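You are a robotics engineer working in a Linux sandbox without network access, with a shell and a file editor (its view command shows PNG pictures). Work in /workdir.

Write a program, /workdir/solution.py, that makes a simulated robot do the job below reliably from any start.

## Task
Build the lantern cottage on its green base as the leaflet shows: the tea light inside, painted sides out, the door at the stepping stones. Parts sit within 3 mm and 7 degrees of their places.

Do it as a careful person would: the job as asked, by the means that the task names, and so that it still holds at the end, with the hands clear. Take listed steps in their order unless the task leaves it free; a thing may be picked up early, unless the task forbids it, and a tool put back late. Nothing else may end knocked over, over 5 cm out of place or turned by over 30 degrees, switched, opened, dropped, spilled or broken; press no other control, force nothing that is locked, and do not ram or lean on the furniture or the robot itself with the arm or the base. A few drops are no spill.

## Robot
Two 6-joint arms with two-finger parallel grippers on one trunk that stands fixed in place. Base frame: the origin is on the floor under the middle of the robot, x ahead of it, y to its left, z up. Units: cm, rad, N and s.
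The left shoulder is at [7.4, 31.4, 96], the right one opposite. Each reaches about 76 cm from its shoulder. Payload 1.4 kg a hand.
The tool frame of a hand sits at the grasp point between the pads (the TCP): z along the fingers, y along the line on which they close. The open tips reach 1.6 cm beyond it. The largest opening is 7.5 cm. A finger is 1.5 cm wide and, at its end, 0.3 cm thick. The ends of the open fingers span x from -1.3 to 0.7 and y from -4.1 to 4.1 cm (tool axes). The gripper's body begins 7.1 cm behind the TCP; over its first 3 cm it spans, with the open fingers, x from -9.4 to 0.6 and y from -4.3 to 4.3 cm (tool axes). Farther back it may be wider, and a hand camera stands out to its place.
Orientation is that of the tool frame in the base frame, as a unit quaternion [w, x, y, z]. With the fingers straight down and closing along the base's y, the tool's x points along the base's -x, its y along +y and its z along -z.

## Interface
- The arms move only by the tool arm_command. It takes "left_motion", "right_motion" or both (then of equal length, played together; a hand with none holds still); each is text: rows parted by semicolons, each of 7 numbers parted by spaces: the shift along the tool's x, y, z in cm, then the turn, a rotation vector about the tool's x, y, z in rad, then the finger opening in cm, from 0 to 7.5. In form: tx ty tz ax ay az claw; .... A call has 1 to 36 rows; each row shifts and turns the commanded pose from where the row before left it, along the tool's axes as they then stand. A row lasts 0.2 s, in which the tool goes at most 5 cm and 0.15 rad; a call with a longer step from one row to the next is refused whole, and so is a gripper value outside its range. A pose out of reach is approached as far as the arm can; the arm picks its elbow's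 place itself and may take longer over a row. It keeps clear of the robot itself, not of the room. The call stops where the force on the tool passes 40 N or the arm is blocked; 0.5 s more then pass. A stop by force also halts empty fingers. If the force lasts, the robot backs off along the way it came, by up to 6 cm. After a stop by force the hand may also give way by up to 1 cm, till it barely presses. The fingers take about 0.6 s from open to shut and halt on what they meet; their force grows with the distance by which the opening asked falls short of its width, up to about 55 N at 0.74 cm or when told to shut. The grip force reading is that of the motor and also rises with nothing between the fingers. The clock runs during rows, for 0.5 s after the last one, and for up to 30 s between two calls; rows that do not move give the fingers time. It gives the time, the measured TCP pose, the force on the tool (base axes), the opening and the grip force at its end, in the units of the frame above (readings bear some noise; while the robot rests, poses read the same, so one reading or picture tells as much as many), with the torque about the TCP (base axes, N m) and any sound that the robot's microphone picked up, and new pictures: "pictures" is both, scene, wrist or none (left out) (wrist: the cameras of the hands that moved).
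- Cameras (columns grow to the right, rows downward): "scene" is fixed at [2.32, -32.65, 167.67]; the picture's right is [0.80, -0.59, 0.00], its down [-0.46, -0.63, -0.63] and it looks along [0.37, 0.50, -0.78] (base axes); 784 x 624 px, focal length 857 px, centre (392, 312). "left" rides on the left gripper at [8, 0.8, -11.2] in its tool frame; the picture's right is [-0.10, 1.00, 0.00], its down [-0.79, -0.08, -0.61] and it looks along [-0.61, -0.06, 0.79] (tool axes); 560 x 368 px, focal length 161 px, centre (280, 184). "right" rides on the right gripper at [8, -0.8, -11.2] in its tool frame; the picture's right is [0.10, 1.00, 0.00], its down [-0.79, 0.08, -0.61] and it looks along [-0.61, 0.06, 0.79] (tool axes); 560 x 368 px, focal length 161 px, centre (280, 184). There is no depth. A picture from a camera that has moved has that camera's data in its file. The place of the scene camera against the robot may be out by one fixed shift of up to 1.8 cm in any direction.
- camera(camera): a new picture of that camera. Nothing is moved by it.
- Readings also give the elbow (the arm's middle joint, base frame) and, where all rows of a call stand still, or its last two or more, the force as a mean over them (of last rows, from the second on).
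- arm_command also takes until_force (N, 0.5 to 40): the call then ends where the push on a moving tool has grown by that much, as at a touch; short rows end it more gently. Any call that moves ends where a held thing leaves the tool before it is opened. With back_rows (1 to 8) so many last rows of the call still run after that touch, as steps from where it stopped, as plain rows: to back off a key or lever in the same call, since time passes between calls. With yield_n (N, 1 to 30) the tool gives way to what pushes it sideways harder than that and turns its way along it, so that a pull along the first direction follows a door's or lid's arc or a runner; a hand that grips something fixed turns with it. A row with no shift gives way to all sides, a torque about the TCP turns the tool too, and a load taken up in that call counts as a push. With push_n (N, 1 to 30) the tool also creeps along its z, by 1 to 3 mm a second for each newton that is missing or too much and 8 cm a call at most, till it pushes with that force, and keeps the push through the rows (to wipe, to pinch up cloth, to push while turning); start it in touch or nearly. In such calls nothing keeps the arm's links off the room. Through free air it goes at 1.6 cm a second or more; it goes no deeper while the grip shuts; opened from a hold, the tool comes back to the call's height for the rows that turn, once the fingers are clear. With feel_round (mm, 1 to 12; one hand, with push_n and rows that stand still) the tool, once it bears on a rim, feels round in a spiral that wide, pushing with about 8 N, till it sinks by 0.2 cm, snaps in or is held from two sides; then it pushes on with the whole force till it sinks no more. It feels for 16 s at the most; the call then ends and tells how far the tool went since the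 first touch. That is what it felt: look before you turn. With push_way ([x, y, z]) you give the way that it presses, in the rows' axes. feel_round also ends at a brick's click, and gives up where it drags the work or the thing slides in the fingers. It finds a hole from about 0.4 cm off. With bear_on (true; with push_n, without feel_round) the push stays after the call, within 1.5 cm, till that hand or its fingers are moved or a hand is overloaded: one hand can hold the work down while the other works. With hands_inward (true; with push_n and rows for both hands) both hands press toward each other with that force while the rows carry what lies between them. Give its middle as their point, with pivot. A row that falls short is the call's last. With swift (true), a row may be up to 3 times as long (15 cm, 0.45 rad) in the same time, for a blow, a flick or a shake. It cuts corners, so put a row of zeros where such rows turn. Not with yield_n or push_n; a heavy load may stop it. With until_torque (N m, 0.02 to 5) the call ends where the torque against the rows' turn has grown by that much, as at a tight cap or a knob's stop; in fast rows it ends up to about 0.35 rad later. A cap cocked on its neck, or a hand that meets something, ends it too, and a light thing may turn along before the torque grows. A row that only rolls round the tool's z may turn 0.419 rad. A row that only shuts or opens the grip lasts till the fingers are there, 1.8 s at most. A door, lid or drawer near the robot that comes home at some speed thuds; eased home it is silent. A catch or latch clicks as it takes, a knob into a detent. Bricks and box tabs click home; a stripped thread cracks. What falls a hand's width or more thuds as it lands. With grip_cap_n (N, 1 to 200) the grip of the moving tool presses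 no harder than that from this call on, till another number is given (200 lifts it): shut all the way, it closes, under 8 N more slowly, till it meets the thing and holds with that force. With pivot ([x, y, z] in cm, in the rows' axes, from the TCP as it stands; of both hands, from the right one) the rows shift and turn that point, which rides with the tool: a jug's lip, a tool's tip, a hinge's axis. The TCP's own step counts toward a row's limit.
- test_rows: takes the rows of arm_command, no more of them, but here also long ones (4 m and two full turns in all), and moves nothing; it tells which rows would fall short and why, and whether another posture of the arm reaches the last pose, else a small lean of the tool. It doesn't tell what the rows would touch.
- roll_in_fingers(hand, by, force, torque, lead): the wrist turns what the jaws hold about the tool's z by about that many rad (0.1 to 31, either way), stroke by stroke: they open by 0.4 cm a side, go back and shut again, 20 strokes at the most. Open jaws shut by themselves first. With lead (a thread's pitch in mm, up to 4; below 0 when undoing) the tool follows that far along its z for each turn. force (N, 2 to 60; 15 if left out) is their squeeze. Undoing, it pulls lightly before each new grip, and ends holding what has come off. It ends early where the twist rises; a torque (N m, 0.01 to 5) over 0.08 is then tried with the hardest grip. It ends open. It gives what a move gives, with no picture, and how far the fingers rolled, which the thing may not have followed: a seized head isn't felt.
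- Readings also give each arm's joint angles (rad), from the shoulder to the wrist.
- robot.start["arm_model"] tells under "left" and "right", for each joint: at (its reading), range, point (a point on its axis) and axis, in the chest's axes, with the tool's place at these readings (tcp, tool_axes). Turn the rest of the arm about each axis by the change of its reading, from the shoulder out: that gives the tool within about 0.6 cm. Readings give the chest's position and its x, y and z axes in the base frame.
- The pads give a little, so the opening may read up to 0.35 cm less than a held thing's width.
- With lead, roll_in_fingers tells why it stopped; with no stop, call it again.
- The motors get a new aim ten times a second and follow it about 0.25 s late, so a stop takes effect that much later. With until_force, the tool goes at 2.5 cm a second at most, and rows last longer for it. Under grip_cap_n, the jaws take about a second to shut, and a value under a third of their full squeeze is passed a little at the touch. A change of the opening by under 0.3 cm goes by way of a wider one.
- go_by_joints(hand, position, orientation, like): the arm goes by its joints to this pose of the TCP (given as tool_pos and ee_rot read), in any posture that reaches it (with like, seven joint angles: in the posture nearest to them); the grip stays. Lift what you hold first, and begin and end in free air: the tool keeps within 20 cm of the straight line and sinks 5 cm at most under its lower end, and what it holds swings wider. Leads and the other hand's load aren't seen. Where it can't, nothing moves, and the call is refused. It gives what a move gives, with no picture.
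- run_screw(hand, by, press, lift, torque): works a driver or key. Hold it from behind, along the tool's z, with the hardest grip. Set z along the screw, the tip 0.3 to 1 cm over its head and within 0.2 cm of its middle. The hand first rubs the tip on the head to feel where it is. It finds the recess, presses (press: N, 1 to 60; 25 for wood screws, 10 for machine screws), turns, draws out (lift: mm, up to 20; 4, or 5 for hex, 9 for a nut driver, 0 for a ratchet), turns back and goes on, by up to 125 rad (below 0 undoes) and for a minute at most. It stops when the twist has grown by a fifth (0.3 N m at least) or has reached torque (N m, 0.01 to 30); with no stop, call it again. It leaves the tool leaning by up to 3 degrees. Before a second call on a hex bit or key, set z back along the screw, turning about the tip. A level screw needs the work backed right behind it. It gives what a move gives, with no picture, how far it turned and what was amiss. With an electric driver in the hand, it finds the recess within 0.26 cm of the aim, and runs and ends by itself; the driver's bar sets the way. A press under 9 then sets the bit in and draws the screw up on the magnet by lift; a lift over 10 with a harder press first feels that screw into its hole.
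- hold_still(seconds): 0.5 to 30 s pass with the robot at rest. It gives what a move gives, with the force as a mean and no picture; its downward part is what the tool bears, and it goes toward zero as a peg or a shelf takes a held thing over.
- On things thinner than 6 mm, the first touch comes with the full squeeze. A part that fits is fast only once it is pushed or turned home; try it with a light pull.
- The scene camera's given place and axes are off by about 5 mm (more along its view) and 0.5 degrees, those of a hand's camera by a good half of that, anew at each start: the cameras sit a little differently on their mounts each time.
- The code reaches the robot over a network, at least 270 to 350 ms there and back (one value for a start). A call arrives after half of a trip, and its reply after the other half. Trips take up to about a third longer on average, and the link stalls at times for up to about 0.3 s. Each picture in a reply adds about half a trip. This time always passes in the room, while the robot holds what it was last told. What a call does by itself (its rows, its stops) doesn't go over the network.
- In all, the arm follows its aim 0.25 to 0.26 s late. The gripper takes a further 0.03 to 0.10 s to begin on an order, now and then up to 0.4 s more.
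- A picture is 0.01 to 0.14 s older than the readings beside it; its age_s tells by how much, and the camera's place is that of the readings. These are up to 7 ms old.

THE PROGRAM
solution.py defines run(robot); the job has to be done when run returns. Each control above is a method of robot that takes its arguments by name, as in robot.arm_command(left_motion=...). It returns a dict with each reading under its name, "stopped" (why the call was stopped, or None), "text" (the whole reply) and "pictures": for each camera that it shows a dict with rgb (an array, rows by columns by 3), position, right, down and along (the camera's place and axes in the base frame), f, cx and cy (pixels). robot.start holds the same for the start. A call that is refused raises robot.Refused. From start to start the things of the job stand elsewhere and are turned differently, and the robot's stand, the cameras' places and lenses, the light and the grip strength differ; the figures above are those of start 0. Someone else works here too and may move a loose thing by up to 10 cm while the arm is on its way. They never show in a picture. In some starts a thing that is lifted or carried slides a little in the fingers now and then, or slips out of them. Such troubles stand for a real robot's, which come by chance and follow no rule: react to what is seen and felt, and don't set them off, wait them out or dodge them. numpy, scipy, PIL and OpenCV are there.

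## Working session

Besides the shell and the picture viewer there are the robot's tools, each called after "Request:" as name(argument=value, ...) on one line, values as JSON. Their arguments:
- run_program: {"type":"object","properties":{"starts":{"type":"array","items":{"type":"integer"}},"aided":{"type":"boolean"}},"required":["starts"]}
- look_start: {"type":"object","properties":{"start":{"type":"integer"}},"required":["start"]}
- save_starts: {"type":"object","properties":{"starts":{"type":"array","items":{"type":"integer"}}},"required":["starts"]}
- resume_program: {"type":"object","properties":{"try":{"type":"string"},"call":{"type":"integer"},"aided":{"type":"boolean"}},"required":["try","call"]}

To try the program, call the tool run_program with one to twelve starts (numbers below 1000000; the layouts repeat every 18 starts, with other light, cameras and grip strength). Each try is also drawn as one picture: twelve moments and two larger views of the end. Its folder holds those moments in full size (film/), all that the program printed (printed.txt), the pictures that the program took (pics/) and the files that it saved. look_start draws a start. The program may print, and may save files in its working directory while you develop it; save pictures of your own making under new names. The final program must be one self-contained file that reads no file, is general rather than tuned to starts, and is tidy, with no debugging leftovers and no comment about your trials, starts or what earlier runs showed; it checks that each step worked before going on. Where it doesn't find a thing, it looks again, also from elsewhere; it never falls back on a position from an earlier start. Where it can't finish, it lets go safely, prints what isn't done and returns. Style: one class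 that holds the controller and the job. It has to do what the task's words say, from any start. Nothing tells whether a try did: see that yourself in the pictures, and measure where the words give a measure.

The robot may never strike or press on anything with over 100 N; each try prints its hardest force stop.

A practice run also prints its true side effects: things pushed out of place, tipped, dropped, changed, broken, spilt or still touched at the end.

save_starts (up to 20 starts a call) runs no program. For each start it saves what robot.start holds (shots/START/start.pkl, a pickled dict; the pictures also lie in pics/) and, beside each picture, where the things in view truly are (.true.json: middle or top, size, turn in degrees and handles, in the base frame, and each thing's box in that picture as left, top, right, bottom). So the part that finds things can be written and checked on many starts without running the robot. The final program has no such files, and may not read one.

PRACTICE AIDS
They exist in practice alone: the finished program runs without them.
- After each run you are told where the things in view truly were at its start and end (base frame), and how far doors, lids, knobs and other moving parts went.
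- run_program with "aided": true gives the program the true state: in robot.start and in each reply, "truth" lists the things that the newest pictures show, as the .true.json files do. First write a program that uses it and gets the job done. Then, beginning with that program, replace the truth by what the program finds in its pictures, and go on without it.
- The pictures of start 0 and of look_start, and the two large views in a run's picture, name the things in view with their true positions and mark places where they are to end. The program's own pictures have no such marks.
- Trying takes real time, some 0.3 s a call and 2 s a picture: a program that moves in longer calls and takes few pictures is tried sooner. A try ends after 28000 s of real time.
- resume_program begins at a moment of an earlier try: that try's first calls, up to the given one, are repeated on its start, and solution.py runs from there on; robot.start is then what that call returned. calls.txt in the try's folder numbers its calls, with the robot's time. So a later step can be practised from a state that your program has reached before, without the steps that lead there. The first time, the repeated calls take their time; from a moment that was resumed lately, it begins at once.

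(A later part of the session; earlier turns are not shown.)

```bash
cd /workdir && sed -n 1,470p src/c_job.py
```

```text
# ---------------------------------------------------------------- how a hand differs from its reading

def error_kernel(hand, first, second):
    """Covariance between the hand's errors at two stacks of read poses."""
    def causes(poses):
        """What shifts of the base and the tool, and turns of the joints and the tool, do to the hand."""
        _, pitch, swing, _ = links(hand, solve(hand, poses)[0])
        effect = np.zeros((len(poses), 6, 12))
        effect[:, :3, :3], effect[:, :3, 3:6] = 0.4 * np.eye(3), 0.2 * poses[:, :3, :3]
        effect[:, 3:, 6] = 2 * DEG * UP
        effect[:, 3:, 7], effect[:, 3:, 8] = 3 * DEG * pitch[:, :3, 1], 3 * DEG * swing[:, :3, 0]
        effect[:, 3:, 9:] = poses[:, :3, :3] * np.array([1, 1, 3]) * DEG
        return effect.reshape(-1, 12)

    apart = (size(first[:, None, :3, 3] - second[:, :3, 3]) / 20)**2
    apart += (3 - np.einsum("aij,bij->ab", first[:, :3, :3], second[:, :3, :3])) / 1.2**2
    return (causes(first) @ causes(second).T + np.kron(np.exp(-apart / 2), spread(0.25, 0.25, 0.25, 0.7, 0.7, 0.7))
            + np.kron(np.exp(-apart * 15), spread(0.06, 0.06, 0.06, 0.2, 0.2, 0.2)))


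def paced(poses, stride, angle):
    """The poses with straight steps between them."""
    steps = [poses[0]]
    for start, end in zip(poses, poses[1:]):
        way = offset(start, end)
        count = int(max(size(way[:3]) / stride, size(way[3:]) / angle)) + 1
        steps += [nudge(start, way * (i + 1) / count) for i in range(count)]
    return np.array(steps)


def ease(count):
    """Shares of a way, one for each row, that start and end gently."""
    share = np.arange(1, count + 1) / count
    return share - np.sin(2 * np.pi * share) / (4 * np.pi)


# ---------------------------------------------------------------- the parts and their ways into the house

def attitudes(shape, tips, yaws):
    """Poses in which a thing may rest on the table: a row of yaws for each tip about its x and y."""
    tipped = np.array([turn("x", x * DEG) @ turn("y", y * DEG) for x, y in tips])
    tipped[:, 2, 3] = TABLE - carry(tipped, shape.points)[..., 2].min(1)
    return turn("z", np.array(yaws) * DEG) @ tipped[:, None]


def grasp_list(spots, yaws, tilts, reach=0.0):
    """Tool poses that put a point of the pads on spots of a part, with a cost for holding it off centre or steeply."""
    x, y, z, yaw, tilt = np.array([(*spot, yaw, tilt) for spot in spots for yaw in yaws for tilt in tilts], float).T
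    return Record(poses=pointing(x, y, z, yaw * DEG, tilt * DEG) @ shift(z=-reach),
                  costs=((tilt - 15) / 35)**2 + (np.hypot(x, y) / 1.5)**2)


def gives(leans=(0,), twists=(0,), axis="x", height=0.0):
    """Small turns that a part can make where it stands as the fingers shut, with their costs."""
    lean, twist = np.array(list(product(leans, twists)), float).T
    return Record(poses=about((0, 0, height), turn(axis, lean * DEG) @ turn("z", twist * DEG)),
                  costs=(lean / 6.5)**2 + (twist / 13)**2)


def way_in(seat, rows, corner=(0, 0), tips=(0, 0, 0), kept=0.0):
    """The poses by which a part is led to a seat, tipped so that one corner of its foot goes first.

    A row holds the corner's offsets along x and y, away from the part's middle, and its height.
    The part hovers at the first row and is checked at the next two. The others sink the corner and
    press it against the sides that guide it. There the part is righted, but for a share of its
    lean that is kept.
    """
    out, press = np.sign(corner), np.array(rows[-1][:2])

    def pose(x, y, z, shares=(1, 1, 1)):
        tilt, lean, twist = np.multiply(tips, shares) * (out[0], -out[1], out.prod()) * DEG
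        return seat @ shift(*out * (x, y), z) @ about((*corner, 0), turn("z", twist) @ turn("y", tilt) @ turn("x", lean))

    hover, stage, start, *catch = (pose(*row) for row in rows)
    low = rows[-1][2]
    righting = [pose(*0.9 * press, low - 0.05, (0, 1, 1)), pose(*0.6 * press, low - 0.25, (0, kept, 0))]
    return Record(seat=seat, hover=hover, stage=stage, start=start, catch=np.array(catch), righting=np.array(righting),
                  end=pose(*0.1 * press, -0.3, (0, kept, 0)), corner=np.array([[*corner, 0.0]]),
                  sides=out * np.sign(press), cost=(2.5 * kept)**2)


def origin(way):
    """The pose in whose axes a way is given: that of its carrier, or the robot's base."""
    return where(way.carrier) if way.carrier else np.eye(4)


GABLE_ROWS = [(-1.2, -1.2, 4), (-0.9, -0.9, 1.9), (-0.6, -0.6, 1.2), (-0.4, -0.4, 0.5), (0.55, 0.55, 0.35)]
WALL_ROWS = [(-1.6, -1.2, 4), (-1.2, -0.9, 1.9), (-0.7, -0.6, 1.2),
             (-0.6, -0.4, 0.5), (-0.45, 0.7, 0.45), (0.45, 0.7, 0.3)]
DOOR_ROWS = [(-0.7, 1.6, 4), (-0.7, 1.1, 2), (-0.6, 0.55, 1.4),
             (-0.5, -0.55, 1.1), (-0.4, -0.55, 0.4), (0.55, -0.45, 0.3)]
LIGHT_ROWS = [(-1.2, 0, 4), (-1.0, 0, 1.9), (-0.7, 0, 1.2), (-0.45, 0, 0.45), (0.55, 0, 0.3)]
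CHIMNEY_ROWS = [(0.7, 0.7, 4), (0.6, 0.6, 2.2), (0.4, 0.4, 1.5), (0.25, 0.25, 0.85), (-0.35, -0.35, 0.65)]
ROOF_ROWS = [(0, 0, 4), (0, 0, 2), (0, 0, 1.1), (0, 0, 0.3)]
TABLE_ROWS = [(0, 0, 4), (0, 0, 1.5), (0, 0, 0.6), (0, 0, 0.3)]

SIGNS = (-1, 1)
KEPT = (0, 0.4, 0.56)
TILTS = range(-40, 71, 10)
ALL_ROUND = range(0, 360, 15)

# What is known of a kind of thing:
#   yaws, tips      the attitudes in which it is searched for
#   twins           the yaws in which it looks nearly the same
#   width, opening  its width between the pads, and how far they open for it
#   carrier, depth  what its seat is on, and how deep the seat is
#   cover           the later part that shuts it in
THING = Record(yaws=ALL_ROUND, tips=[(0, 0)], twins=[0], carrier=None, cover=None)
PANEL = altered(THING, width=1.2, carrier="base", depth=0.8, cover="roof", twins=[0, 180],
                tips=[(0, 0), (90, 0), (-90, 0), (0, 90), (0, -90)])
GABLE = altered(PANEL, opening=5, gives=gives((0, -5, 5, -10, 10)),
                grasps=grasp_list([(0, 0, 8.3), (0, 0, 7.2), (-1.5, 0, 6.9), (1.5, 0, 6.9)], (0, 180), TILTS))
WALL = altered(PANEL, opening=4.5, gives=gives((0, -5, 5, -10, 10, -14, 14)),
               grasps=grasp_list([(x, 0, 4.9) for x in (-1.2, 0, 1.2)], (0, 180), TILTS))
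WALL_KINDS = [altered(WALL, ways=[way_in(shift(3.8 * x, 0, FLOOR) @ turn("z", x * np.pi / 2), WALL_ROWS,
                                         (3.75 * x, 0.6 * y), (-0.7, 10, 0), kept)
                                  for y, kept in product(SIGNS, KEPT)])
              for x in SIGNS]
KINDS = {
    "base": THING,
    "stand": THING,
    "leaflet": altered(THING, yaws=range(-120, -59, 6)),
    "tea light": altered(
        THING, width=3.8, opening=7, carrier="base", depth=0.8, cover="window gable", gives=gives(),
        yaws=range(0, 360, 60), tips=[(0, 0), (90, 0)], twins=range(0, 360, 2),
        grasps=grasp_list([(0, 0, 1.5), (0, 0, 1.7)], range(0, 360, 20), range(0, 61, 10), 1.0),
        ways=[way_in(shift(z=FLOOR) @ turn("z", yaw * DEG), LIGHT_ROWS, (1.9, 0), (10, 0, 0))
              for yaw in range(0, 360, 30)]),
    "window gable": altered(
        GABLE, ways=[way_in(shift(0, 4.39, FLOOR) @ turn("z", np.pi), GABLE_ROWS,
                            (4.4 * x, 0.6 * y), (3.5, 10, 1.5), kept)
                     for x, y, kept in product(SIGNS, SIGNS, KEPT)]),
    "door gable": altered(
        GABLE, ways=[way_in(shift(0, -4.39, FLOOR), DOOR_ROWS, (4.4 * x, -0.6), (3.5, 10, 0), kept)
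                     for x, kept in product(SIGNS, KEPT)]),
    "wall": WALL_KINDS[0],
    "roof": altered(
        THING, width=1.34, opening=4.5, carrier="base", depth=0.62, tips=[(0, 0), (90, 0), (-90, 0)],
        twins=[0, 180], gives=gives((0, -9, 9, -18, 18), (0, -15, 15), "y", 7),
        grasps=grasp_list([(0, y, 7.95) for y in (-1.5, 0, 1.5)], (90, 270), TILTS),
        ways=[altered(way_in(shift(0, y, 5.75), ROOF_ROWS), cost=10 * abs(y)) for y in (0, -0.1, 0.1)]),
    "chimney": altered(
        THING, width=2.33, opening=5.5, carrier="roof", depth=1.1, gives=gives(twists=(0, -10, 10)),
        yaws=range(0, 180, 36), tips=[(0, 0), (90, 0)], twins=range(0, 360, 90),
        grasps=grasp_list([(0, 0, 2.0), (0, 0, 2.4)], range(0, 360, 90), range(-20, 61, 10)),
        ways=[way_in(shift(0, 3.59, 7.79) @ turn("z", yaw * DEG), CHIMNEY_ROWS, (0.66 * x, 0.66 * y), (9, 9, 0))
              for yaw, x, y in product(range(0, 360, 90), SIGNS, SIGNS)]),
}
STEPS = [["tea light"], ["window gable"], ["first wall", "second wall"], ["door gable"], ["roof"], ["chimney"]]
ORDER = sum(STEPS, [])

# How far a thing may have strayed between two pictures.
ON_TABLE = spread(0.3, 0.3, 0.001, 0.002, 0.002, 2)
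IN_PLACE = spread(0.1, 0.1, 0.02, 0.5, 0.5, 0.5)
LET_GO = spread(0.3, 0.3, 0.3, 3, 3, 3)
IN_FINGERS = spread(0.04, 0.03, 0.04, 0.3, 0.4, 0.3)
JUST_TAKEN = spread(0.12, 0.03, 0.15, 0.3, 0.7, 0.3)
SLID = spread(0.13, 0.03, 0.13, 0.3, 4, 0.3)
PUSHED = spread(0.5, 0.03, 0.5, 0.3, 8, 0.3)
IN_PADS = np.array([1, 0, 1, 0, 1, 0])  # the ways in which a thing can move between the pads

PARK = {hand: pointing(26, 36 * side, 98, 0.2 * side) for hand, side in SIDE.items()}
LOOKOUTS = [(hand, pointing(x, y * side, z, yaw * side, tilt))
            for pair in (((32, 22, 98, -0.2, 0.25), (48, 16, 100, -0.1, 0.5)),
                         ((42, 34, 96, 0, 0.35), (36, 2, 96, -0.5, 0.3)))
            for hand, side in SIDE.items() for x, y, z, yaw, tilt in pair]


def kit():
    """The things of the job, none of them found yet."""
    def thing(name, kind, parent=None, y=0.0):
        pose = shift(0, y, 0.7 if parent else TABLE)
        things[name] = frame(name, pose, parent, MODELS[kind], kind=KINDS[kind],
                             known=False, placed=False, aside=False, failures=0, tried=[], rest=None)
        things[name].lost = not parent
        expect(things[name], pose, IN_PLACE if parent else ON_TABLE)
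        return things[name]

    things = {}
    thing("base", "base")
    thing("leaflet", "leaflet")
    for gable, wall in (("window gable", "first wall"), ("door gable", "second wall")):
        stand = thing(gable + "'s stand", "stand")
        thing(gable, gable, stand, 3.5)
        thing(wall, "wall", stand, -3.5)
    things["second wall"].kind = WALL_KINDS[1]
    for name in ("roof", "tea light", "chimney"):
        thing(name, name)
    return things


def doubtful(item, seen):
    """Whether too little of a thing's edges was found; paper and what stands in the house show theirs poorly."""
    if item.placed or item.name == "leaflet":
        return seen.length > 60 and seen.share < 0.25
    return seen.length > 14 and seen.share < 0.42


class Setback(Exception):
    """A step did not work out."""


class CottageBuilder:
    """Moves the arms, keeps track of the things and builds the cottage."""

    def __init__(self, robot):
        self.robot = robot
        self.random = np.random.default_rng(0)
        self.things = kit()
        self.table = np.array(box(70, 130, 53, 5))
        self.command = {hand: read_pose(robot.start, hand) for hand in SIDE}
        self.opening = dict.fromkeys(SIDE, OPEN)
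        self.errors = {hand: [] for hand in SIDE}  # read poses, with the nudges to the poses that pictures showed
        self.sag = dict.fromkeys(SIDE, np.zeros(6))  # what has to be added to an aim for the hand to get there
        self.bare_sag = dict(self.sag)  # the same without a load
        self.margin = dict.fromkeys(SIDE, 0.0)  # more room for an arm that has touched something
        self.leaning = False
        self.future = {}  # parts as they will stand later, while a plan looks ahead
        self.tools, self.mounts, self.cameras, self.grips, self.aims = {}, {}, {}, {}, {}
        self.reply = robot.start
        for hand, reading in self.command.items():
            self.grips[hand] = frame(hand + " grip", np.eye(4))
            self.mounts[hand] = inverse(reading) @ camera_pose(robot.start["pictures"][hand])
            self.cameras[hand] = frame(hand + " camera", self.mounts[hand])
            expect(self.cameras[hand], self.mounts[hand], spread(0.3, 0.3, 0.3, 0.3, 0.3, 0.3))
        self.take(robot.start)

    # ------------------------------------------------------------ where the hands truly are

    def expected_error(self, hand, readings):
        """The nudges from read poses to the true ones, and the covariance of the first."""
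        own = error_kernel(hand, readings[:1], readings[:1])
        if not self.errors[hand]:
            return np.zeros((len(readings), 6)), own
        known, errors = map(np.array, zip(*self.errors[hand][-40:]))
        age = np.arange(len(known))[::-1]
        noise = np.kron(np.diag(np.minimum(1 + 3 * age**2, 40)), spread(0.015, 0.015, 0.015, 0.05, 0.05, 0.05))
        cross = error_kernel(hand, known, readings)
        gain = np.linalg.solve(error_kernel(hand, known, known) + noise, np.c_[errors.ravel(), cross[:, :6]])
        return (gain[:, 0] @ cross).reshape(-1, 6), own - cross[:, :6].T @ gain[:, 1:]

    def readings_for(self, hand, poses, rounds=3):
        """What the hand will read when it truly is at these poses."""
        readings = poses
        for _ in range(rounds):
            readings = nudge(poses, -self.expected_error(hand, readings)[0])
        return readings

    def note(self, hand, reading):
        """Sets up a new frame for a hand from its read pose."""
        error, cov = self.expected_error(hand, reading[None])
        tool = frame(hand, reading, shape=hand_model(self.reply[hand + "_gripper_width"]), reading=reading)
        expect(tool, nudge(reading, error[0]), cov + spread(0.15, 0.15, 0.15, 0.5, 0.5, 0.5))
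        self.tools[hand] = self.grips[hand].parent = tool
        self.cameras[hand] = altered(self.cameras[hand], parent=tool)

    def take(self, reply):
        self.reply = reply
        for hand in SIDE:
            self.note(hand, read_pose(reply, hand))

    def load(self, hand):
        """The part that a hand holds, if any."""
        return next((item for item in self.things.values() if item.parent is self.grips[hand]), None)

    def grasp_on(self, part):
        """The tool's pose on the part that it holds."""
        return inverse(part.parent.pose @ part.pose)

    # ------------------------------------------------------------ room to move

    def room(self, hand, poses, opening, load=None, without=None):
        """The least gap between the arm, with its load, and everything else."""
        balls = hand_balls(opening)
        if load:
            balls = np.r_[balls, np.pad(carry(inverse(self.grasp_on(load)), load.shape.outline), ((0, 0), (0, 1)))]
        middles, radii = arm_balls(hand, solve(hand, poses)[0])
        points = np.concatenate([carry(poses, balls[:, :3]), middles], -2)
        radii = np.r_[balls[:, 3], radii + self.margin[hand]]
        x, y, z = np.moveaxis(points, -1, 0)
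        gap = np.minimum(z - TABLE, self.table[:, 1].max() - y)
        for item in {**self.things, **self.future}.values():
            if item.known and item is not without and not rides_on(item, self.tools[hand]):
                gap = np.minimum(gap, distance(item.shape, where(item), points, 8))
        from_trunk = np.maximum(x - 16, z - 104) - radii
        return np.minimum(gap - radii, 5 * from_trunk).min(-1)

    def route(self, hand, goal):
        """Joint angles of the corners of a short and roomy way to a pose."""
        ends = np.array([self.tools[hand].pose, goal])
        opening, load = self.opening[hand], self.load(hand)
        tightest = self.room(hand, ends, opening, load).min()
        least = min(0.6 * tightest, tightest - 0.2, 1.2)
        joints = solve(hand, ends)[0]
        share = np.clip(self.random.uniform(-0.6, 1.6, (700, 1)), 0, 1)
        drift = self.random.normal(0, 1, (700, 6)) * (5, 5, 4, 0.1, 0.1, 0.15) + (-4, 0, 5, 0, 0, 0)
        drift *= self.random.uniform(0.2, 1.8, (700, 1))
        vias = nudge(links(hand, joints[0] + share * (joints[1] - joints[0]))[3], drift)
        vias = vias[solve(hand, self.readings_for(hand, vias, 1))[1] > 2]
        vias = vias[self.room(hand, vias, opening, load) > 2][:80]
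        joints = np.r_[joints, solve(hand, vias)[0]]
        lengths = size((joints[:, None] - joints) * (45, 35, 35, 22, 18, 10))
        costs, tested = lengths + 3, set()
        while True:
            total, before = dijkstra(costs, indices=1, return_predecessors=True)
            if not total[0] < 1e5:
                raise Setback(f"no free way for the {hand} hand")
            way = [0]
            while way[-1] != 1:
                way.append(before[way[-1]])
            fresh = {(min(leg), max(leg)) for leg in zip(way, way[1:])} - tested
            if not fresh:
                return joints[way]
            tested |= fresh
            for a, b in fresh:
                poses = links(hand, np.linspace(joints[a], joints[b], int(lengths[a, b]) + 3))[3]
                room = self.room(hand, poses, opening, load)
                costs[a, b] += (np.maximum(3.5 - room, 0)**3).sum() + 1e5 * (room.min() < least)
                costs[b, a] = costs[a, b]

    def standoff(self, hand, pose, opening):
        """A pose nearby with the fingers clear of the part, from which they can slide straight onto it."""
        back, up = lattice(np.arange(0, 7.1, 1), np.arange(0, 6.1, 1.5)).T
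        shares = np.array([1, 0.7, 0.45, 0.2])[:, None]
        poses = shift(z=shares * up) @ pose @ shift(z=-shares * back)
        room = self.room(hand, poses, opening)
        slack = solve(hand, self.readings_for(hand, poses[0], 1))[1]
        costs = 3 * np.maximum(2.6 - room[0], 0)**2 + 10 * np.maximum(1 - room.min(0), 0)**2
        costs += np.maximum(3 - slack, 0)**2 + 50 * (slack < 0.5) + 0.1 * back + 0.15 * up
        return poses[0, costs.argmin()]

    # ------------------------------------------------------------ moving

    def play(self, hand, commands):
        """Sends commanded poses as rows, and checks that they ran and that the load is still held."""
        for first in range(0, len(commands), 36):
            rows, pose = [], self.command[hand]
            for command in commands[first:first + 36]:
                row = between(pose, command)
                row = np.r_[row[:3].round(2), row[3:].round(4)]
                rows.append(" ".join(f"{value:.4f}" for value in (*row, self.opening[hand])))
                pose = pose @ step(row)
            self.take(self.robot.arm_command(**{hand + "_motion": "; ".join(rows)}))
            text, load = self.reply["text"], self.load(hand)
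            short = self.reply["stopped"] or "out of reach" in text
            self.command[hand] = nudge(self.tools[hand].reading, self.sag[hand]) if short else pose
            if load and self.reply[hand + "_gripper_width"] < 0.6 * load.kind.width:
                self.unload(hand, load)
                load.lost = True
                raise Setback(f"the {load.name} slipped out of the fingers")
            if "leant on" in text and not self.leaning:
                self.margin[hand] += 1
            self.leaning, was_leaning = "leant on" in text, self.leaning
            if short or (self.leaning and not was_leaning):
                raise Setback(f"the {hand} arm didn't get through")

    def unload(self, hand, part):
        """Takes a part to be out of the hand, at the place that it last left or came to."""
        part.parent, pose = part.rest
        part.aside, self.sag[hand] = False, self.bare_sag[hand]
        expect(part, pose, IN_PLACE if part.parent else ON_TABLE)

    def drive(self, hand, readings, free=True):
        """Goes from the first read pose through the others, making up for the arm's sag and friction.

        What the hand misses the last one by in free air tells more about its sag.
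        """
        joints = solve(hand, nudge(readings, self.sag[hand]))[0]
        leads = JOINT_FRICTION * np.clip(np.diff(joints, axis=0) / (0.02 * DEG), -1, 1)
        self.aims[hand] = readings[-1]
        self.play(hand, paced([self.command[hand], *links(hand, joints[1:] + leads)[3]], 4.5, 0.14)[1:])
        if free:
            miss, most = offset(self.tools[hand].reading, readings[-1]), np.repeat([0.5, DEG], 3)
            self.sag[hand] = self.sag[hand] + 0.6 * np.clip(miss, -most, most)

    def travel(self, hand, goal, opening=None):
        """Goes to a pose by a free way, with the other hand parked."""
        if goal is not PARK[hand]:
            self.park(OTHER[hand])
        if opening is not None:
            self.opening[hand] = opening
        corners = self.route(hand, goal)
        readings = [self.tools[hand].reading]
        for a, b in zip(corners, corners[1:]):
            steps = links(hand, np.linspace(a, b, 21))[3]
            steps = between(steps[:-1], steps[1:])
            count = int(20 * max(size(steps[:, :3]).max() / 2.6, size(steps[:, 3:]).max() / 0.085)) + 2
            readings += list(self.readings_for(hand, links(hand, a + ease(count)[:, None] * (b - a))[3]))
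        self.drive(hand, np.array(readings))

    def park(self, hand):
        if size(self.tools[hand].pose[:3, 3] - PARK[hand][:3, 3]) > 6:
            self.travel(hand, PARK[hand])

    def glide(self, hand, goal, pace=0.7):
        """Goes straight to a pose through free air."""
        self.drive(hand, paced([self.tools[hand].reading, *self.readings_for(hand, goal[None])], pace, 0.08 * pace))

    def press(self, hand, goals):
        """Aims slowly through poses from the last aim, while what the hand holds may rub on things."""
        readings = self.readings_for(hand, np.reshape(goals, (-1, 4, 4)))
        self.drive(hand, paced([self.aims[hand], *readings], 0.22, 0.02), free=False)

    def aim(self, hand, goal, tolerance, crowded=True):
        """Brings the hand to a pose that is worked out anew from each picture; tells whether it got there."""
        for _ in range(4):
            self.glide(hand, goal(), 0.3 if crowded else 0.7)
            self.look(hand, crowded=crowded)
            miss = size(offset(self.tools[hand].pose, goal()) * (1, 1, 0.5, 4, 4, 4))
            if miss < tolerance or (crowded and miss > 1):
                break
        return miss < tolerance + 0.3

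    def set_fingers(self, hand, opening):
        """Opens or shuts the fingers; returns the width that they come to."""
        self.opening[hand] = opening
        self.play(hand, [self.command[hand]])
        return self.reply[hand + "_gripper_width"]

    # ------------------------------------------------------------ looking

    def view(self, hand):
        """Takes a picture with a hand's camera."""
        picture = self.robot.camera(camera=hand)["pictures"][hand]
        self.note(hand, camera_pose(picture) @ inverse(self.mounts[hand]))
        hands = list(self.tools.values())
        return view_of(picture, self.cameras[hand], hands=hands, bodies=hands, tool=self.tools[hand])

    def stage(self, views, sought=None):
        """Puts the things whose places are known into the views, and returns them."""
        things = [item for item in self.things.values()
                  if not missing(item) or item is sought or (rides_on(item, sought) and not item.lost)]
        for view in views:
            view.bodies, view.table = view.hands + things, self.table
        return things

    def places(self, margin):
        """Points on the table, at least that far from its edge."""
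        grid = lattice(np.arange(15.0, 90), np.arange(-60.0, 75))
        return grid[inside(self.table, grid) > margin]

    def find(self, item, views, reach=np.inf, fallen=False):
        """Searches the views for a thing on the table, with what stands on it; tells how well it was seen."""
        members = [other for other in self.stage(views, item) if rides_on(other, item)]
        before, last = altered(item), where(item)
        places = self.places(1)
        places = places[size(places - last[:2, 3]) < reach]
        kind, item.parent, best = item.kind, None, None
        tips = kind.tips if fallen else kind.tips[:1]
        guesses = search(views, item, attitudes(item.shape, tips, kind.yaws), places)
        for guess in guesses + [before.prior] * (item.known and not before.parent):
            expect(item, guess, spread(3, 3, 2, 4, 4, 10) if item.name == "base" else spread(2, 2, 0.2, 1, 1, 10))
            seen = fit(views, [item], members, WIDE if item.shape.radius > 10 else NEAR).values()
            merit = sum(one.length * (one.share - 0.6) for one in seen) - 1.5
            sound = all(one.share > 0.5 for one in seen if one.length > 30)
            if sound and any(shows(view, item) for view in views) and merit > (best.merit if best else 0):
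                twins = turn("z", np.array(kind.twins if item.known else [0]) * DEG)
                twin = twins[np.einsum("aij,ij->a", (item.pose @ twins)[:, :3, :3], last[:3, :3]).argmax()]
                level = nudge(guess, offset(guess, item.pose) * (1, 1, 0, 0, 0, 1))
                best = Record(merit=merit, pose=item.pose @ twin, level=level @ twin)
        if best:
            expect(item, best.level, ON_TABLE)
            item.pose, item.lost, item.placed = best.pose, False, False
            for member in members:
                member.known = True
        else:
            vars(item).update(vars(before))
        return best
```

```bash
cd /workdir && sed -n 471,910p src/c_job.py
```

```text
    def follow(self, item, views):
        """Fits a thing that may not be quite where it was, along with the hands; tells whether that went well."""
        things, tools = self.stage(views, item), [view.tool for view in views]
        before = [altered(one) for one in (item, *tools)]
        for stages in (NEAR, WIDE) if item.parent else (NEAR,):
            expect(item, item.pose, LET_GO if item.parent else 9 * ON_TABLE)
            seen = fit(views, [item, *tools], things, stages)
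            members = [seen[one.name] for one in things if rides_on(one, item)]
            if any(one.length > 14 and one.share > 0.62 for one in members):
                expect(item, item.pose, IN_PLACE if item.parent else ON_TABLE)
                item.lost = False
                self.judge(item)
                return True
            if stages is NEAR:
                lost = item.lost or doubtful(item, seen[item.name])
            for one, old in zip((item, *tools), before):
                vars(one).update(vars(old))
        item.lost, item.placed = lost, item.placed and not lost
        return False

    def seat_of(self, part):
        """The way whose seat the part's foot is down in, if any."""
        kind = part.kind
        if kind.carrier and not missing(part) and not missing(self.things[kind.carrier]):
            pose = inverse(where(self.things[kind.carrier])) @ where(part)
            way = min(kind.ways, key=lambda way: size(between(way.seat, pose)[3:]) + way.cost)
            foot = part.shape.points[part.shape.points[:, 2] < 0.1]
            moves = carry(inverse(way.seat) @ pose, foot) - foot
            if moves[:, 2].max() < 0.7 * kind.depth and size(moves[:, :2].mean(0)) < 0.45 and size(moves).max() < 1:
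                return way
        return None

    def judge(self, part):
        """Notes whether a part stands upright in its seat."""
        way = self.seat_of(part)
        part.placed = bool(way) and where(part)[2, 2] > np.cos(5 * DEG)
        if part.placed:
            part.parent = self.things[part.kind.carrier]
            expect(part, way.seat, IN_PLACE)

    def shut_in(self, item):
        """Whether a part is in its place behind a later one, so that it can't have moved."""
        return item.placed and item.kind.cover and self.things[item.kind.cover].placed

    def review(self, item, views, urgent):
        """Looks for a thing where it was, then around there, and if it is urgent, on the whole table."""
        was_lost = item.lost
        if not item.known:
            self.find(item, views)
        elif not self.follow(item, views):
            if not item.parent and (urgent or item.lost and not was_lost):
                self.find(item, views, 13)
            if item.lost and urgent:
                self.find(item, views, fallen=True)

    def examine(self, views, wanted=None, crowded=False):
        """Corrects the poses of the hands and the things by the views; tells how well each thing was seen."""
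        tools = [view.tool for view in views]
        held = self.load(tools[-1].name)
        urgent = [item.name for item in lineage(wanted)] if wanted else []
        starts = [tool.pose for tool in tools]
        for stages in (WIDE if np.trace(tools[0].cov[3:, 3:]) > (2.5 * DEG)**2 else NEAR, WIDE):
            marks = [item for item in self.stage(views) if item is not held and item is not wanted]
            for tool, start in zip(tools, starts):
                tool.pose = start
            seen = fit(views, tools, marks, stages)
            strays = [item.name for item in marks if seen[item.name].length > 14 and seen[item.name].share < 0.42]
            if len(strays) < sum(one.length > 14 for one in seen.values()) / 2 or stages is WIDE:
                break
        for item in self.things.values():
            unsure = item.lost or item.name in urgent or (item.name in strays and not self.shut_in(item))
            if unsure and not (item.parent and missing(item.parent)):
                self.review(item, views, item.name in urgent)
        if held and not crowded:
            self.check_grip(held, views)
        elif not held and wanted is self.things["roof"] and not missing(wanted):
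            self.check_peg(wanted, views)
        things = self.stage(views)
        free = [item for item in things if not any(item.parent is grip for grip in self.grips.values())]
        seen = fit(views, tools + free + ([held.parent] if held else []), things, FINE)
        for item in free:
            if not item.placed:
                item.prior = item.pose
        for tool in tools:
            self.errors[tool.name].append((tool.reading, offset(tool.reading, tool.pose)))
        return seen

    def check_peg(self, roof, views):
        """Turns the roof's model round if the edges show the peg at its other end."""
        self.stage(views)
        before, votes = altered(roof), []
        for angle in (0, np.pi):
            expect(roof, before.pose @ turn("z", angle), IN_PLACE)
            votes.append(fit(views, [roof], [roof], FINE)[roof.name].votes)
        vars(roof).update(vars(before))
        if votes[1] > votes[0] + 1:
            roof.pose, roof.prior = (pose @ turn("z", np.pi) for pose in (roof.pose, roof.prior))
            self.judge(roof)

    def check_grip(self, part, views):
        """Finds how the part lies between the pads: as before, slid down by its weight, or pushed any way."""
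        grip, best = part.parent, None
        self.stage(views)
        prior, fresh = grip.prior, grip.cov[0, 0] > IN_FINGERS[0, 0] * 2
        down = np.r_[-(prior @ part.pose)[:3, 2], 0, 0, 0] * IN_PADS
        sliding = SLID + np.outer(down, down) * 0.3**2
        guesses = [(0, 0, JUST_TAKEN if fresh else IN_FINGERS, FINE, 0), (0, 0, PUSHED, WIDE, 5)]
        guesses += [(0.4, angle, sliding, NEAR, 1.5) for angle in (0, -5, 5)]
        guesses += [(sunk, 0, sliding, NEAR, 4) for sunk in (1.3, 2.2, 3.1)]
        for sunk, angle, cov, stages, cost in guesses:
            expect(grip, nudge(prior, sunk * down), cov)
            grip.pose = grip.pose @ turn("y", angle * DEG)
            seen = fit(views, [grip], [part], stages)[part.name]
            moved = between(grip.prior, grip.pose)
            merit = 4 * seen.votes + sum(colour_gain(view, part, prior) for view in views) / 100
            merit -= cost + moved @ np.linalg.solve(grip.cov, moved) / 2
            if not best or merit > best.merit:
                best = Record(merit=merit, pose=grip.pose, slid=fresh or cost > 0)
        expect(grip, step(between(np.eye(4), best.pose) * IN_PADS) if best.slid else prior, IN_FINGERS)
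        grip.pose = best.pose

    def look(self, hand, wanted=None, crowded=False):
        """Takes and uses a picture; where it is crowded around a held part, that is taken not to have slid."""
        return self.examine([self.view(hand)], wanted, crowded)

    def survey(self):
        """Finds the base from both hands, which ties their views together, and then the other things."""
        base, views, sightings = self.things["base"], [], []
        for hand, pose in LOOKOUTS:
            self.travel(hand, pose)
            views.append(self.view(hand))
            self.cameras[hand].prior = self.cameras[hand].pose
            self.stage(views)
            fit(views[-1:], [self.cameras[hand]], [self.tools[hand]], NEAR)
            best = self.find(base, views[-1:])
            if best and best.merit > 15:
                sightings.append((best, views[-1]))
            if len(views) % 4 == 0 and len({view.tool.name for _, view in sightings}) == 2:
                break
        if not sightings:
            raise Setback("the base was not found")
        surest = max((best for best, _ in sightings), key=lambda best: best.merit)
        expect(base, surest.level, 100 * ON_TABLE)
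        sightings = [(best, view) for best, view in sightings if size(offset(best.pose, surest.pose)[3:]) < 0.4]
        for best, view in sightings:
            view.tool.pose = base.pose @ inverse(best.pose) @ view.tool.pose
        views = [view for _, view in sightings]
        self.stage(views)
        fit(views, [base] + [view.tool for view in views], [base], FINE)
        expect(base, base.pose, 0.1 * ON_TABLE)
        self.table = cv2.convexHull(np.concatenate([table_top(view) for view in views]).astype(np.float32))[:, 0]
        self.examine(views)
        self.take(self.reply)

    def seek(self, item):
        """Looks for a lost thing from one place after another, the nearest first."""
        best_spot = where(item)[:2, 3] - (10, 0)
        for hand, pose in sorted(LOOKOUTS, key=lambda lookout: size(lookout[1][:2, 3] - best_spot)):
            if missing(item):
                self.travel(hand, pose)
                self.look(hand, item)
        if missing(item):
            raise Setback(f"the {item.name} was not found")

    # ------------------------------------------------------------ choosing how to hold and carry a part

    def strain(self, hand, poses, opening, part):
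        """What it costs to work at these poses, for reach and for room."""
        cost = np.full(poses.shape[:-2], 200.0)
        worth = solve(hand, poses)[1] > -1.5
        if worth.any():
            readings = self.readings_for(hand, poses[worth], 1)
            slack = np.minimum(solve(hand, readings)[1], solve(hand, shift(z=3.5) @ readings)[1] + 1)
            room = self.room(hand, poses[worth], opening, without=part)
            cost[worth] = (0.15 * np.maximum(6 - slack, 0)**2 + 8 * np.maximum(2 - slack, 0)**2 + 100 * (slack < 0.5)
                           + 4 * np.maximum(1.2 - room, 0)**2 + 100 * (room < 0.1))
        return cost

    def taking(self, hand, part, poses, grasps):
        """The costs of taking a part that stands at these poses, by pose, give and grasp."""
        kind = part.kind
        turns = kind.gives.poses if poses.ndim == 2 else kind.gives.poses[:1]
        tools = poses[..., None, None, :, :] @ turns[:, None] @ grasps
        return self.strain(hand, tools, kind.opening, part) + kind.gives.costs[:len(turns), None]

    def putting(self, hand, part, ways, grasps):
        """The costs of leading a part along these ways, by way and grasp."""
        poses = np.array([origin(way) @ [way.start, shift(z=0.3) @ way.righting[0], shift(z=0.3) @ way.end]
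                          for way in ways])
        strains = self.strain(hand, poses[:, :, None] @ grasps, part.kind.width + 1.5, part)
        return strains.max(1) + np.array([way.cost for way in ways])[:, None]

    def seats(self, part):
        """The ways to the part's seat; those that it has failed on cost a little more."""
        carrier = self.future.get(part.kind.carrier, self.things[part.kind.carrier])
        return [altered(way, carrier=carrier, index=i, cost=way.cost + 0.7 * part.tried.count(i))
                for i, way in enumerate(part.kind.ways)]

    def outlook(self, part, poses):
        """What it will cost to bring a part from these poses to its seat, once the steps before it are done."""
        for name in ORDER[:ORDER.index(part.name)]:
            item = self.things[name]
            self.future[name] = altered(item, parent=self.things["base"], pose=item.kind.ways[0].seat, known=True)
        grasps, costs = part.kind.grasps, np.full(len(poses), np.inf)
        for hand in SIDE:
            onward = self.putting(hand, part, self.seats(part), grasps.poses).min(0) + grasps.costs
            good = np.argsort(onward)[:max(12, 200 // len(poses))]
            taking = self.taking(hand, part, poses, grasps.poses[good])[:, 0]
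            costs = np.minimum(costs, (taking + onward[good]).min(1))
        self.future.clear()
        return costs

    def stopovers(self, part):
        """Ways to free places on the table, each with the cost of getting on from there with a new grasp."""
        reach = size(part.shape.points[:, :2]).max()
        places = self.places(reach + 2)
        places = np.pad(places[places[:, 0] < 62], ((0, 0), (0, 1)), constant_values=TABLE)
        for item in self.things.values():
            if item.known and item is not part:
                places = places[distance(item.shape, where(item), places + (0, 0, 1), 20) > reach + 2.5]
        poses = shift(*self.random.choice(places, 400).T) @ turn("z", self.random.uniform(0, 2 * np.pi, 400))
        costs = np.minimum(self.outlook(part, poses), 60)
        return [altered(way_in(poses[i], TABLE_ROWS), carrier=None, index=None, cost=costs[i] + 5)
                for i in np.argsort(costs)[:200]]

    def plan(self, part):
        """The cheapest hand, grasp and way that take a part to its seat, if need be by a stop on the table."""
        kind, offers = part.kind, []
        for hand in SIDE:
            if part.parent is self.grips[hand]:
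                offers = [Record(hand=hand, grasps=self.grasp_on(part)[None], costs=np.zeros(1), gives=[np.eye(4)])]
                break
            costs = self.taking(hand, part, where(part), kind.grasps.poses) + kind.grasps.costs
            costs += self.random.uniform(0, 1.5 * part.failures, costs.shape[1])
            good = np.argsort(costs.min(0))[:60]
            offers.append(Record(hand=hand, grasps=kind.grasps.poses[good], costs=costs.min(0)[good],
                                 gives=kind.gives.poses[costs.argmin(0)[good]]))
        best = Record(cost=np.inf)
        for list_ways, count in ((self.seats, None), (self.stopovers, 15))[part.aside:]:
            if best.cost > 7:
                ways = list_ways(part)
                for offer in offers:
                    costs = self.putting(offer.hand, part, ways, offer.grasps[:count]) + offer.costs[:count]
                    way, grasp = np.unravel_index(costs.argmin(), costs.shape)
                    if costs[way, grasp] < best.cost:
                        best = Record(cost=costs[way, grasp], hand=offer.hand, grasp=offer.grasps[grasp],
                                      give=offer.gives[grasp], way=ways[way], part=part)
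        return best

    def plan_walls(self, walls):
        """Shares the two seats out between the walls, and gives the plan for the one that is easier."""
        choices = []
        for kinds in permutations(WALL_KINDS):
            walls[0].kind, walls[1].kind = kinds
            choices.append((kinds, [self.plan(wall) for wall in walls]))
        kinds, plans = min(choices, key=lambda choice: sum(plan.cost for plan in choice[1]))
        walls[0].kind, walls[1].kind = kinds
        return min(plans, key=lambda plan: plan.cost)

    # ------------------------------------------------------------ taking and placing

    def pick(self, part, plan):
        """Takes a part; lifts it clear, unless it only leans in its seat and can be righted there."""
        hand, kind, planned, seat = plan.hand, part.kind, where(part), self.seat_of(part)

        def goal():
            if part.placed or size(offset(planned, where(part)) * (1, 1, 1, 8, 8, 8)) > 2:
                raise Setback(f"the {part.name} is not where it was")
            return where(part) @ plan.give @ plan.grasp

        part.failures += 1
        self.travel(hand, self.standoff(hand, goal(), kind.opening), kind.opening)
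        self.look(hand, part)
        if missing(part):
            raise Setback(f"the {part.name} is not to be seen")
        self.glide(hand, goal() @ shift(z=-0.8))
        self.look(hand)
        if not self.aim(hand, goal, 0.3) or abs(self.set_fingers(hand, 0) - kind.width) > 0.45:
            raise Setback(f"the fingers missed the {part.name}")
        in_fingers, stood = between(self.tools[hand].pose, goal()) * IN_PADS, where(part) @ plan.give
        self.bare_sag[hand] = self.sag[hand]
        part.rest = part.parent, part.pose if part.parent else part.prior
        part.parent, part.pose, part.failures, part.lost = self.grips[hand], inverse(plan.grasp), 0, False
        expect(part.parent, step(in_fingers), JUST_TAKEN)
        if seat and self.settle(hand, part, altered(seat, carrier=self.things[kind.carrier])):
            return
        self.lift(hand, stood[:3, 2] if stood[2, 2] > 0.8 else UP)
        if size(part.parent.pose[:3, 3]) > 1.6:
            self.press(hand, shift(z=-0.2) @ stood @ self.grasp_on(part))
            self.let_go(hand, part)
            raise Setback(f"the {part.name} slid down as it was lifted")

    def lift(self, hand, way=UP):
        self.glide(hand, shift(*3.5 * way) @ self.tools[hand].pose)
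        self.look(hand)

    def let_go(self, hand, part):
        """Opens the fingers as far as there is room, draws them off and looks at the part."""
        width, pose = part.kind.width, self.tools[hand].pose
        opening = next((width + more for more in (3, 2.2) if self.room(hand, pose, width + more) > 0.7), width + 1.5)
        self.unload(hand, part)
        self.judge(part)
        self.set_fingers(hand, opening)
        self.glide(hand, self.standoff(hand, pose, opening))
        self.look(hand, part)

    def tool_poses(self, part, way, poses):
        """Where the hand must be for its part to be at these poses of a way."""
        if way.carrier and missing(way.carrier):
            raise Setback(f"the {way.carrier.name} is not where it was")
        return origin(way) @ poses @ self.grasp_on(part)

    def lead_in(self, hand, part, way):
        """Slides the part's low corner against the sides that guide it and rights it; tells whether it caught.

        Where the corner is short of a side the hand aims farther, but not so far as to drag the house along.
        """
        self.press(hand, self.tool_poses(part, way, way.catch))
        for _ in range(4):
            self.look(hand, crowded=True)
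            seat = where(way.carrier) @ way.seat
            miss = (carry(inverse(seat) @ where(part), way.corner) - way.corner)[0]
            lag = (offset(self.tools[hand].reading, self.aims[hand])[:3] @ seat[:3, :3])[:2]
            beyond, below = way.sides * miss[:2], part.kind.depth - miss[2]
            short = np.where(way.sides, beyond, -np.abs(miss[:2])) < (-0.3 if below > 0.35 else -0.2)
            stuck = short & (np.abs(lag) > 1.1)
            if beyond.max() > 0.45:
                return False
            if below > 0.1 and (short == stuck).all():
                self.press(hand, self.tool_poses(part, way, way.righting))
                return True
            push = np.clip(lag + short * (0.2 * way.sides - miss[:2]), -1.3, 1.3) - lag
            push = np.r_[push, 0.25 if stuck.any() else 0.08 if short.any() else -0.25]
            farther = shift(*seat[:3, :3] @ push) @ self.aims[hand]
            self.drive(hand, paced([self.aims[hand], farther], 0.2, 1), free=False)
        return False

    def place(self, part, plan):
        """Leads the held part along its way and lets go if it went in or stands on the table; else lifts it."""
        hand, way, guided = plan.hand, plan.way, plan.way.sides.any()
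        part.failures += 1
        part.tried.append(way.index)
        self.travel(hand, self.tool_poses(part, way, way.hover))
        part.rest = way.carrier, way.seat
        self.look(hand, way.carrier)
        tolerance = 0.3 if guided or not way.carrier else 0.13
        free = (self.aim(hand, lambda: self.tool_poses(part, way, way.stage), 0.35, crowded=False)
                and self.aim(hand, lambda: self.tool_poses(part, way, way.start), tolerance))
        if not free and not way.carrier:
            self.let_go(hand, part)
        elif not free or (guided and not self.lead_in(hand, part, way)) or not self.settle(hand, part, way):
            self.press(hand, self.tools[hand].pose)
            self.lift(hand)

    def settle(self, hand, part, way):
        """Presses the held part home, and lets go if it is down; tells whether it did."""
        self.press(hand, self.tool_poses(part, way, way.end))
        self.look(hand, crowded=True)
        if way.carrier and not self.seat_of(part):
            return False
        part.rest = way.carrier, way.seat
        self.let_go(hand, part)
        return True

    # ------------------------------------------------------------ the job

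    def due(self):
        """The parts of the first step that isn't done."""
        steps = ([self.things[name] for name in names if not self.things[name].placed] for names in STEPS)
        return next((parts for parts in steps if parts), [])

    def advance(self, parts):
        """Does the next thing toward getting one of these parts into the house, or setting another aside."""
        held = self.load("left") or self.load("right")
        if held:
            held.aside |= held.failures > 2 or not any(part is held for part in parts)
        parts = [held] if held else [item for item in self.things.values() if item.aside] or parts
        for item in [self.things["base"], self.things[parts[0].kind.carrier]] + parts:
            if missing(item):
                return self.seek(item)
        plan = self.plan_walls(parts) if len(parts) == 2 else self.plan(parts[0])
        if plan.cost > 90:
            plan.part.aside = bool(held)
            raise Setback(f"the {plan.part.name} is out of reach")
        if held:
            self.place(held, plan)
        else:
            self.pick(plan.part, plan)

    def back_off(self):
        """Draws each hand clear of whatever it is near."""
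        for hand in SIDE:
            load = self.load(hand)
            if not load and self.opening[hand] == 0:
                self.set_fingers(hand, min(self.reply[hand + "_gripper_width"] + 2.5, OPEN))
            pose = self.tools[hand].pose
            if self.room(hand, pose, self.opening[hand], load) < 1.2:
                self.glide(hand, shift(z=3) @ pose if load else self.standoff(hand, pose, self.opening[hand]))
                self.look(hand)

    def attempt(self, action, *arguments):
        """Does something, and backs off if that goes wrong; tells whether it worked."""
        try:
            action(*arguments)
            return True
        except (Setback, ValueError, self.robot.Refused) as setback:
            print(f"Setback: {setback}.")
            if action != self.back_off:
                self.attempt(self.back_off)
            return False

    def prepare(self):
        """Looks for what the survey missed; marks the chimney to be moved first if the house would hem it in."""
        for item in self.things.values():
            if not item.known:
                self.attempt(self.seek, item)
        chimney = self.things["chimney"]
        chimney.aside = chimney.known and bool(self.outlook(chimney, where(chimney)[None])[0] > 60)

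    def build(self):
        """Does the job as far as it can be done, sets down what is still held and parks the hands."""
        if any(self.attempt(self.survey) for _ in range(2)):
            self.attempt(self.prepare)
            setbacks = 0
            for _ in range(80):
                if self.due() and setbacks < 15:
                    setbacks += not self.attempt(self.advance, self.due())
        for _ in range(4):
            if self.load("left") or self.load("right"):
                self.attempt(self.advance, [])
        for hand in (*SIDE, *SIDE):
            self.attempt(self.park, hand)
        left = [name for name in ORDER if not self.things[name].placed]
        print("Not in place: " + ", ".join(left) + "." if left else "The cottage is built.")


def run(robot):
    CottageBuilder(robot).build()
```

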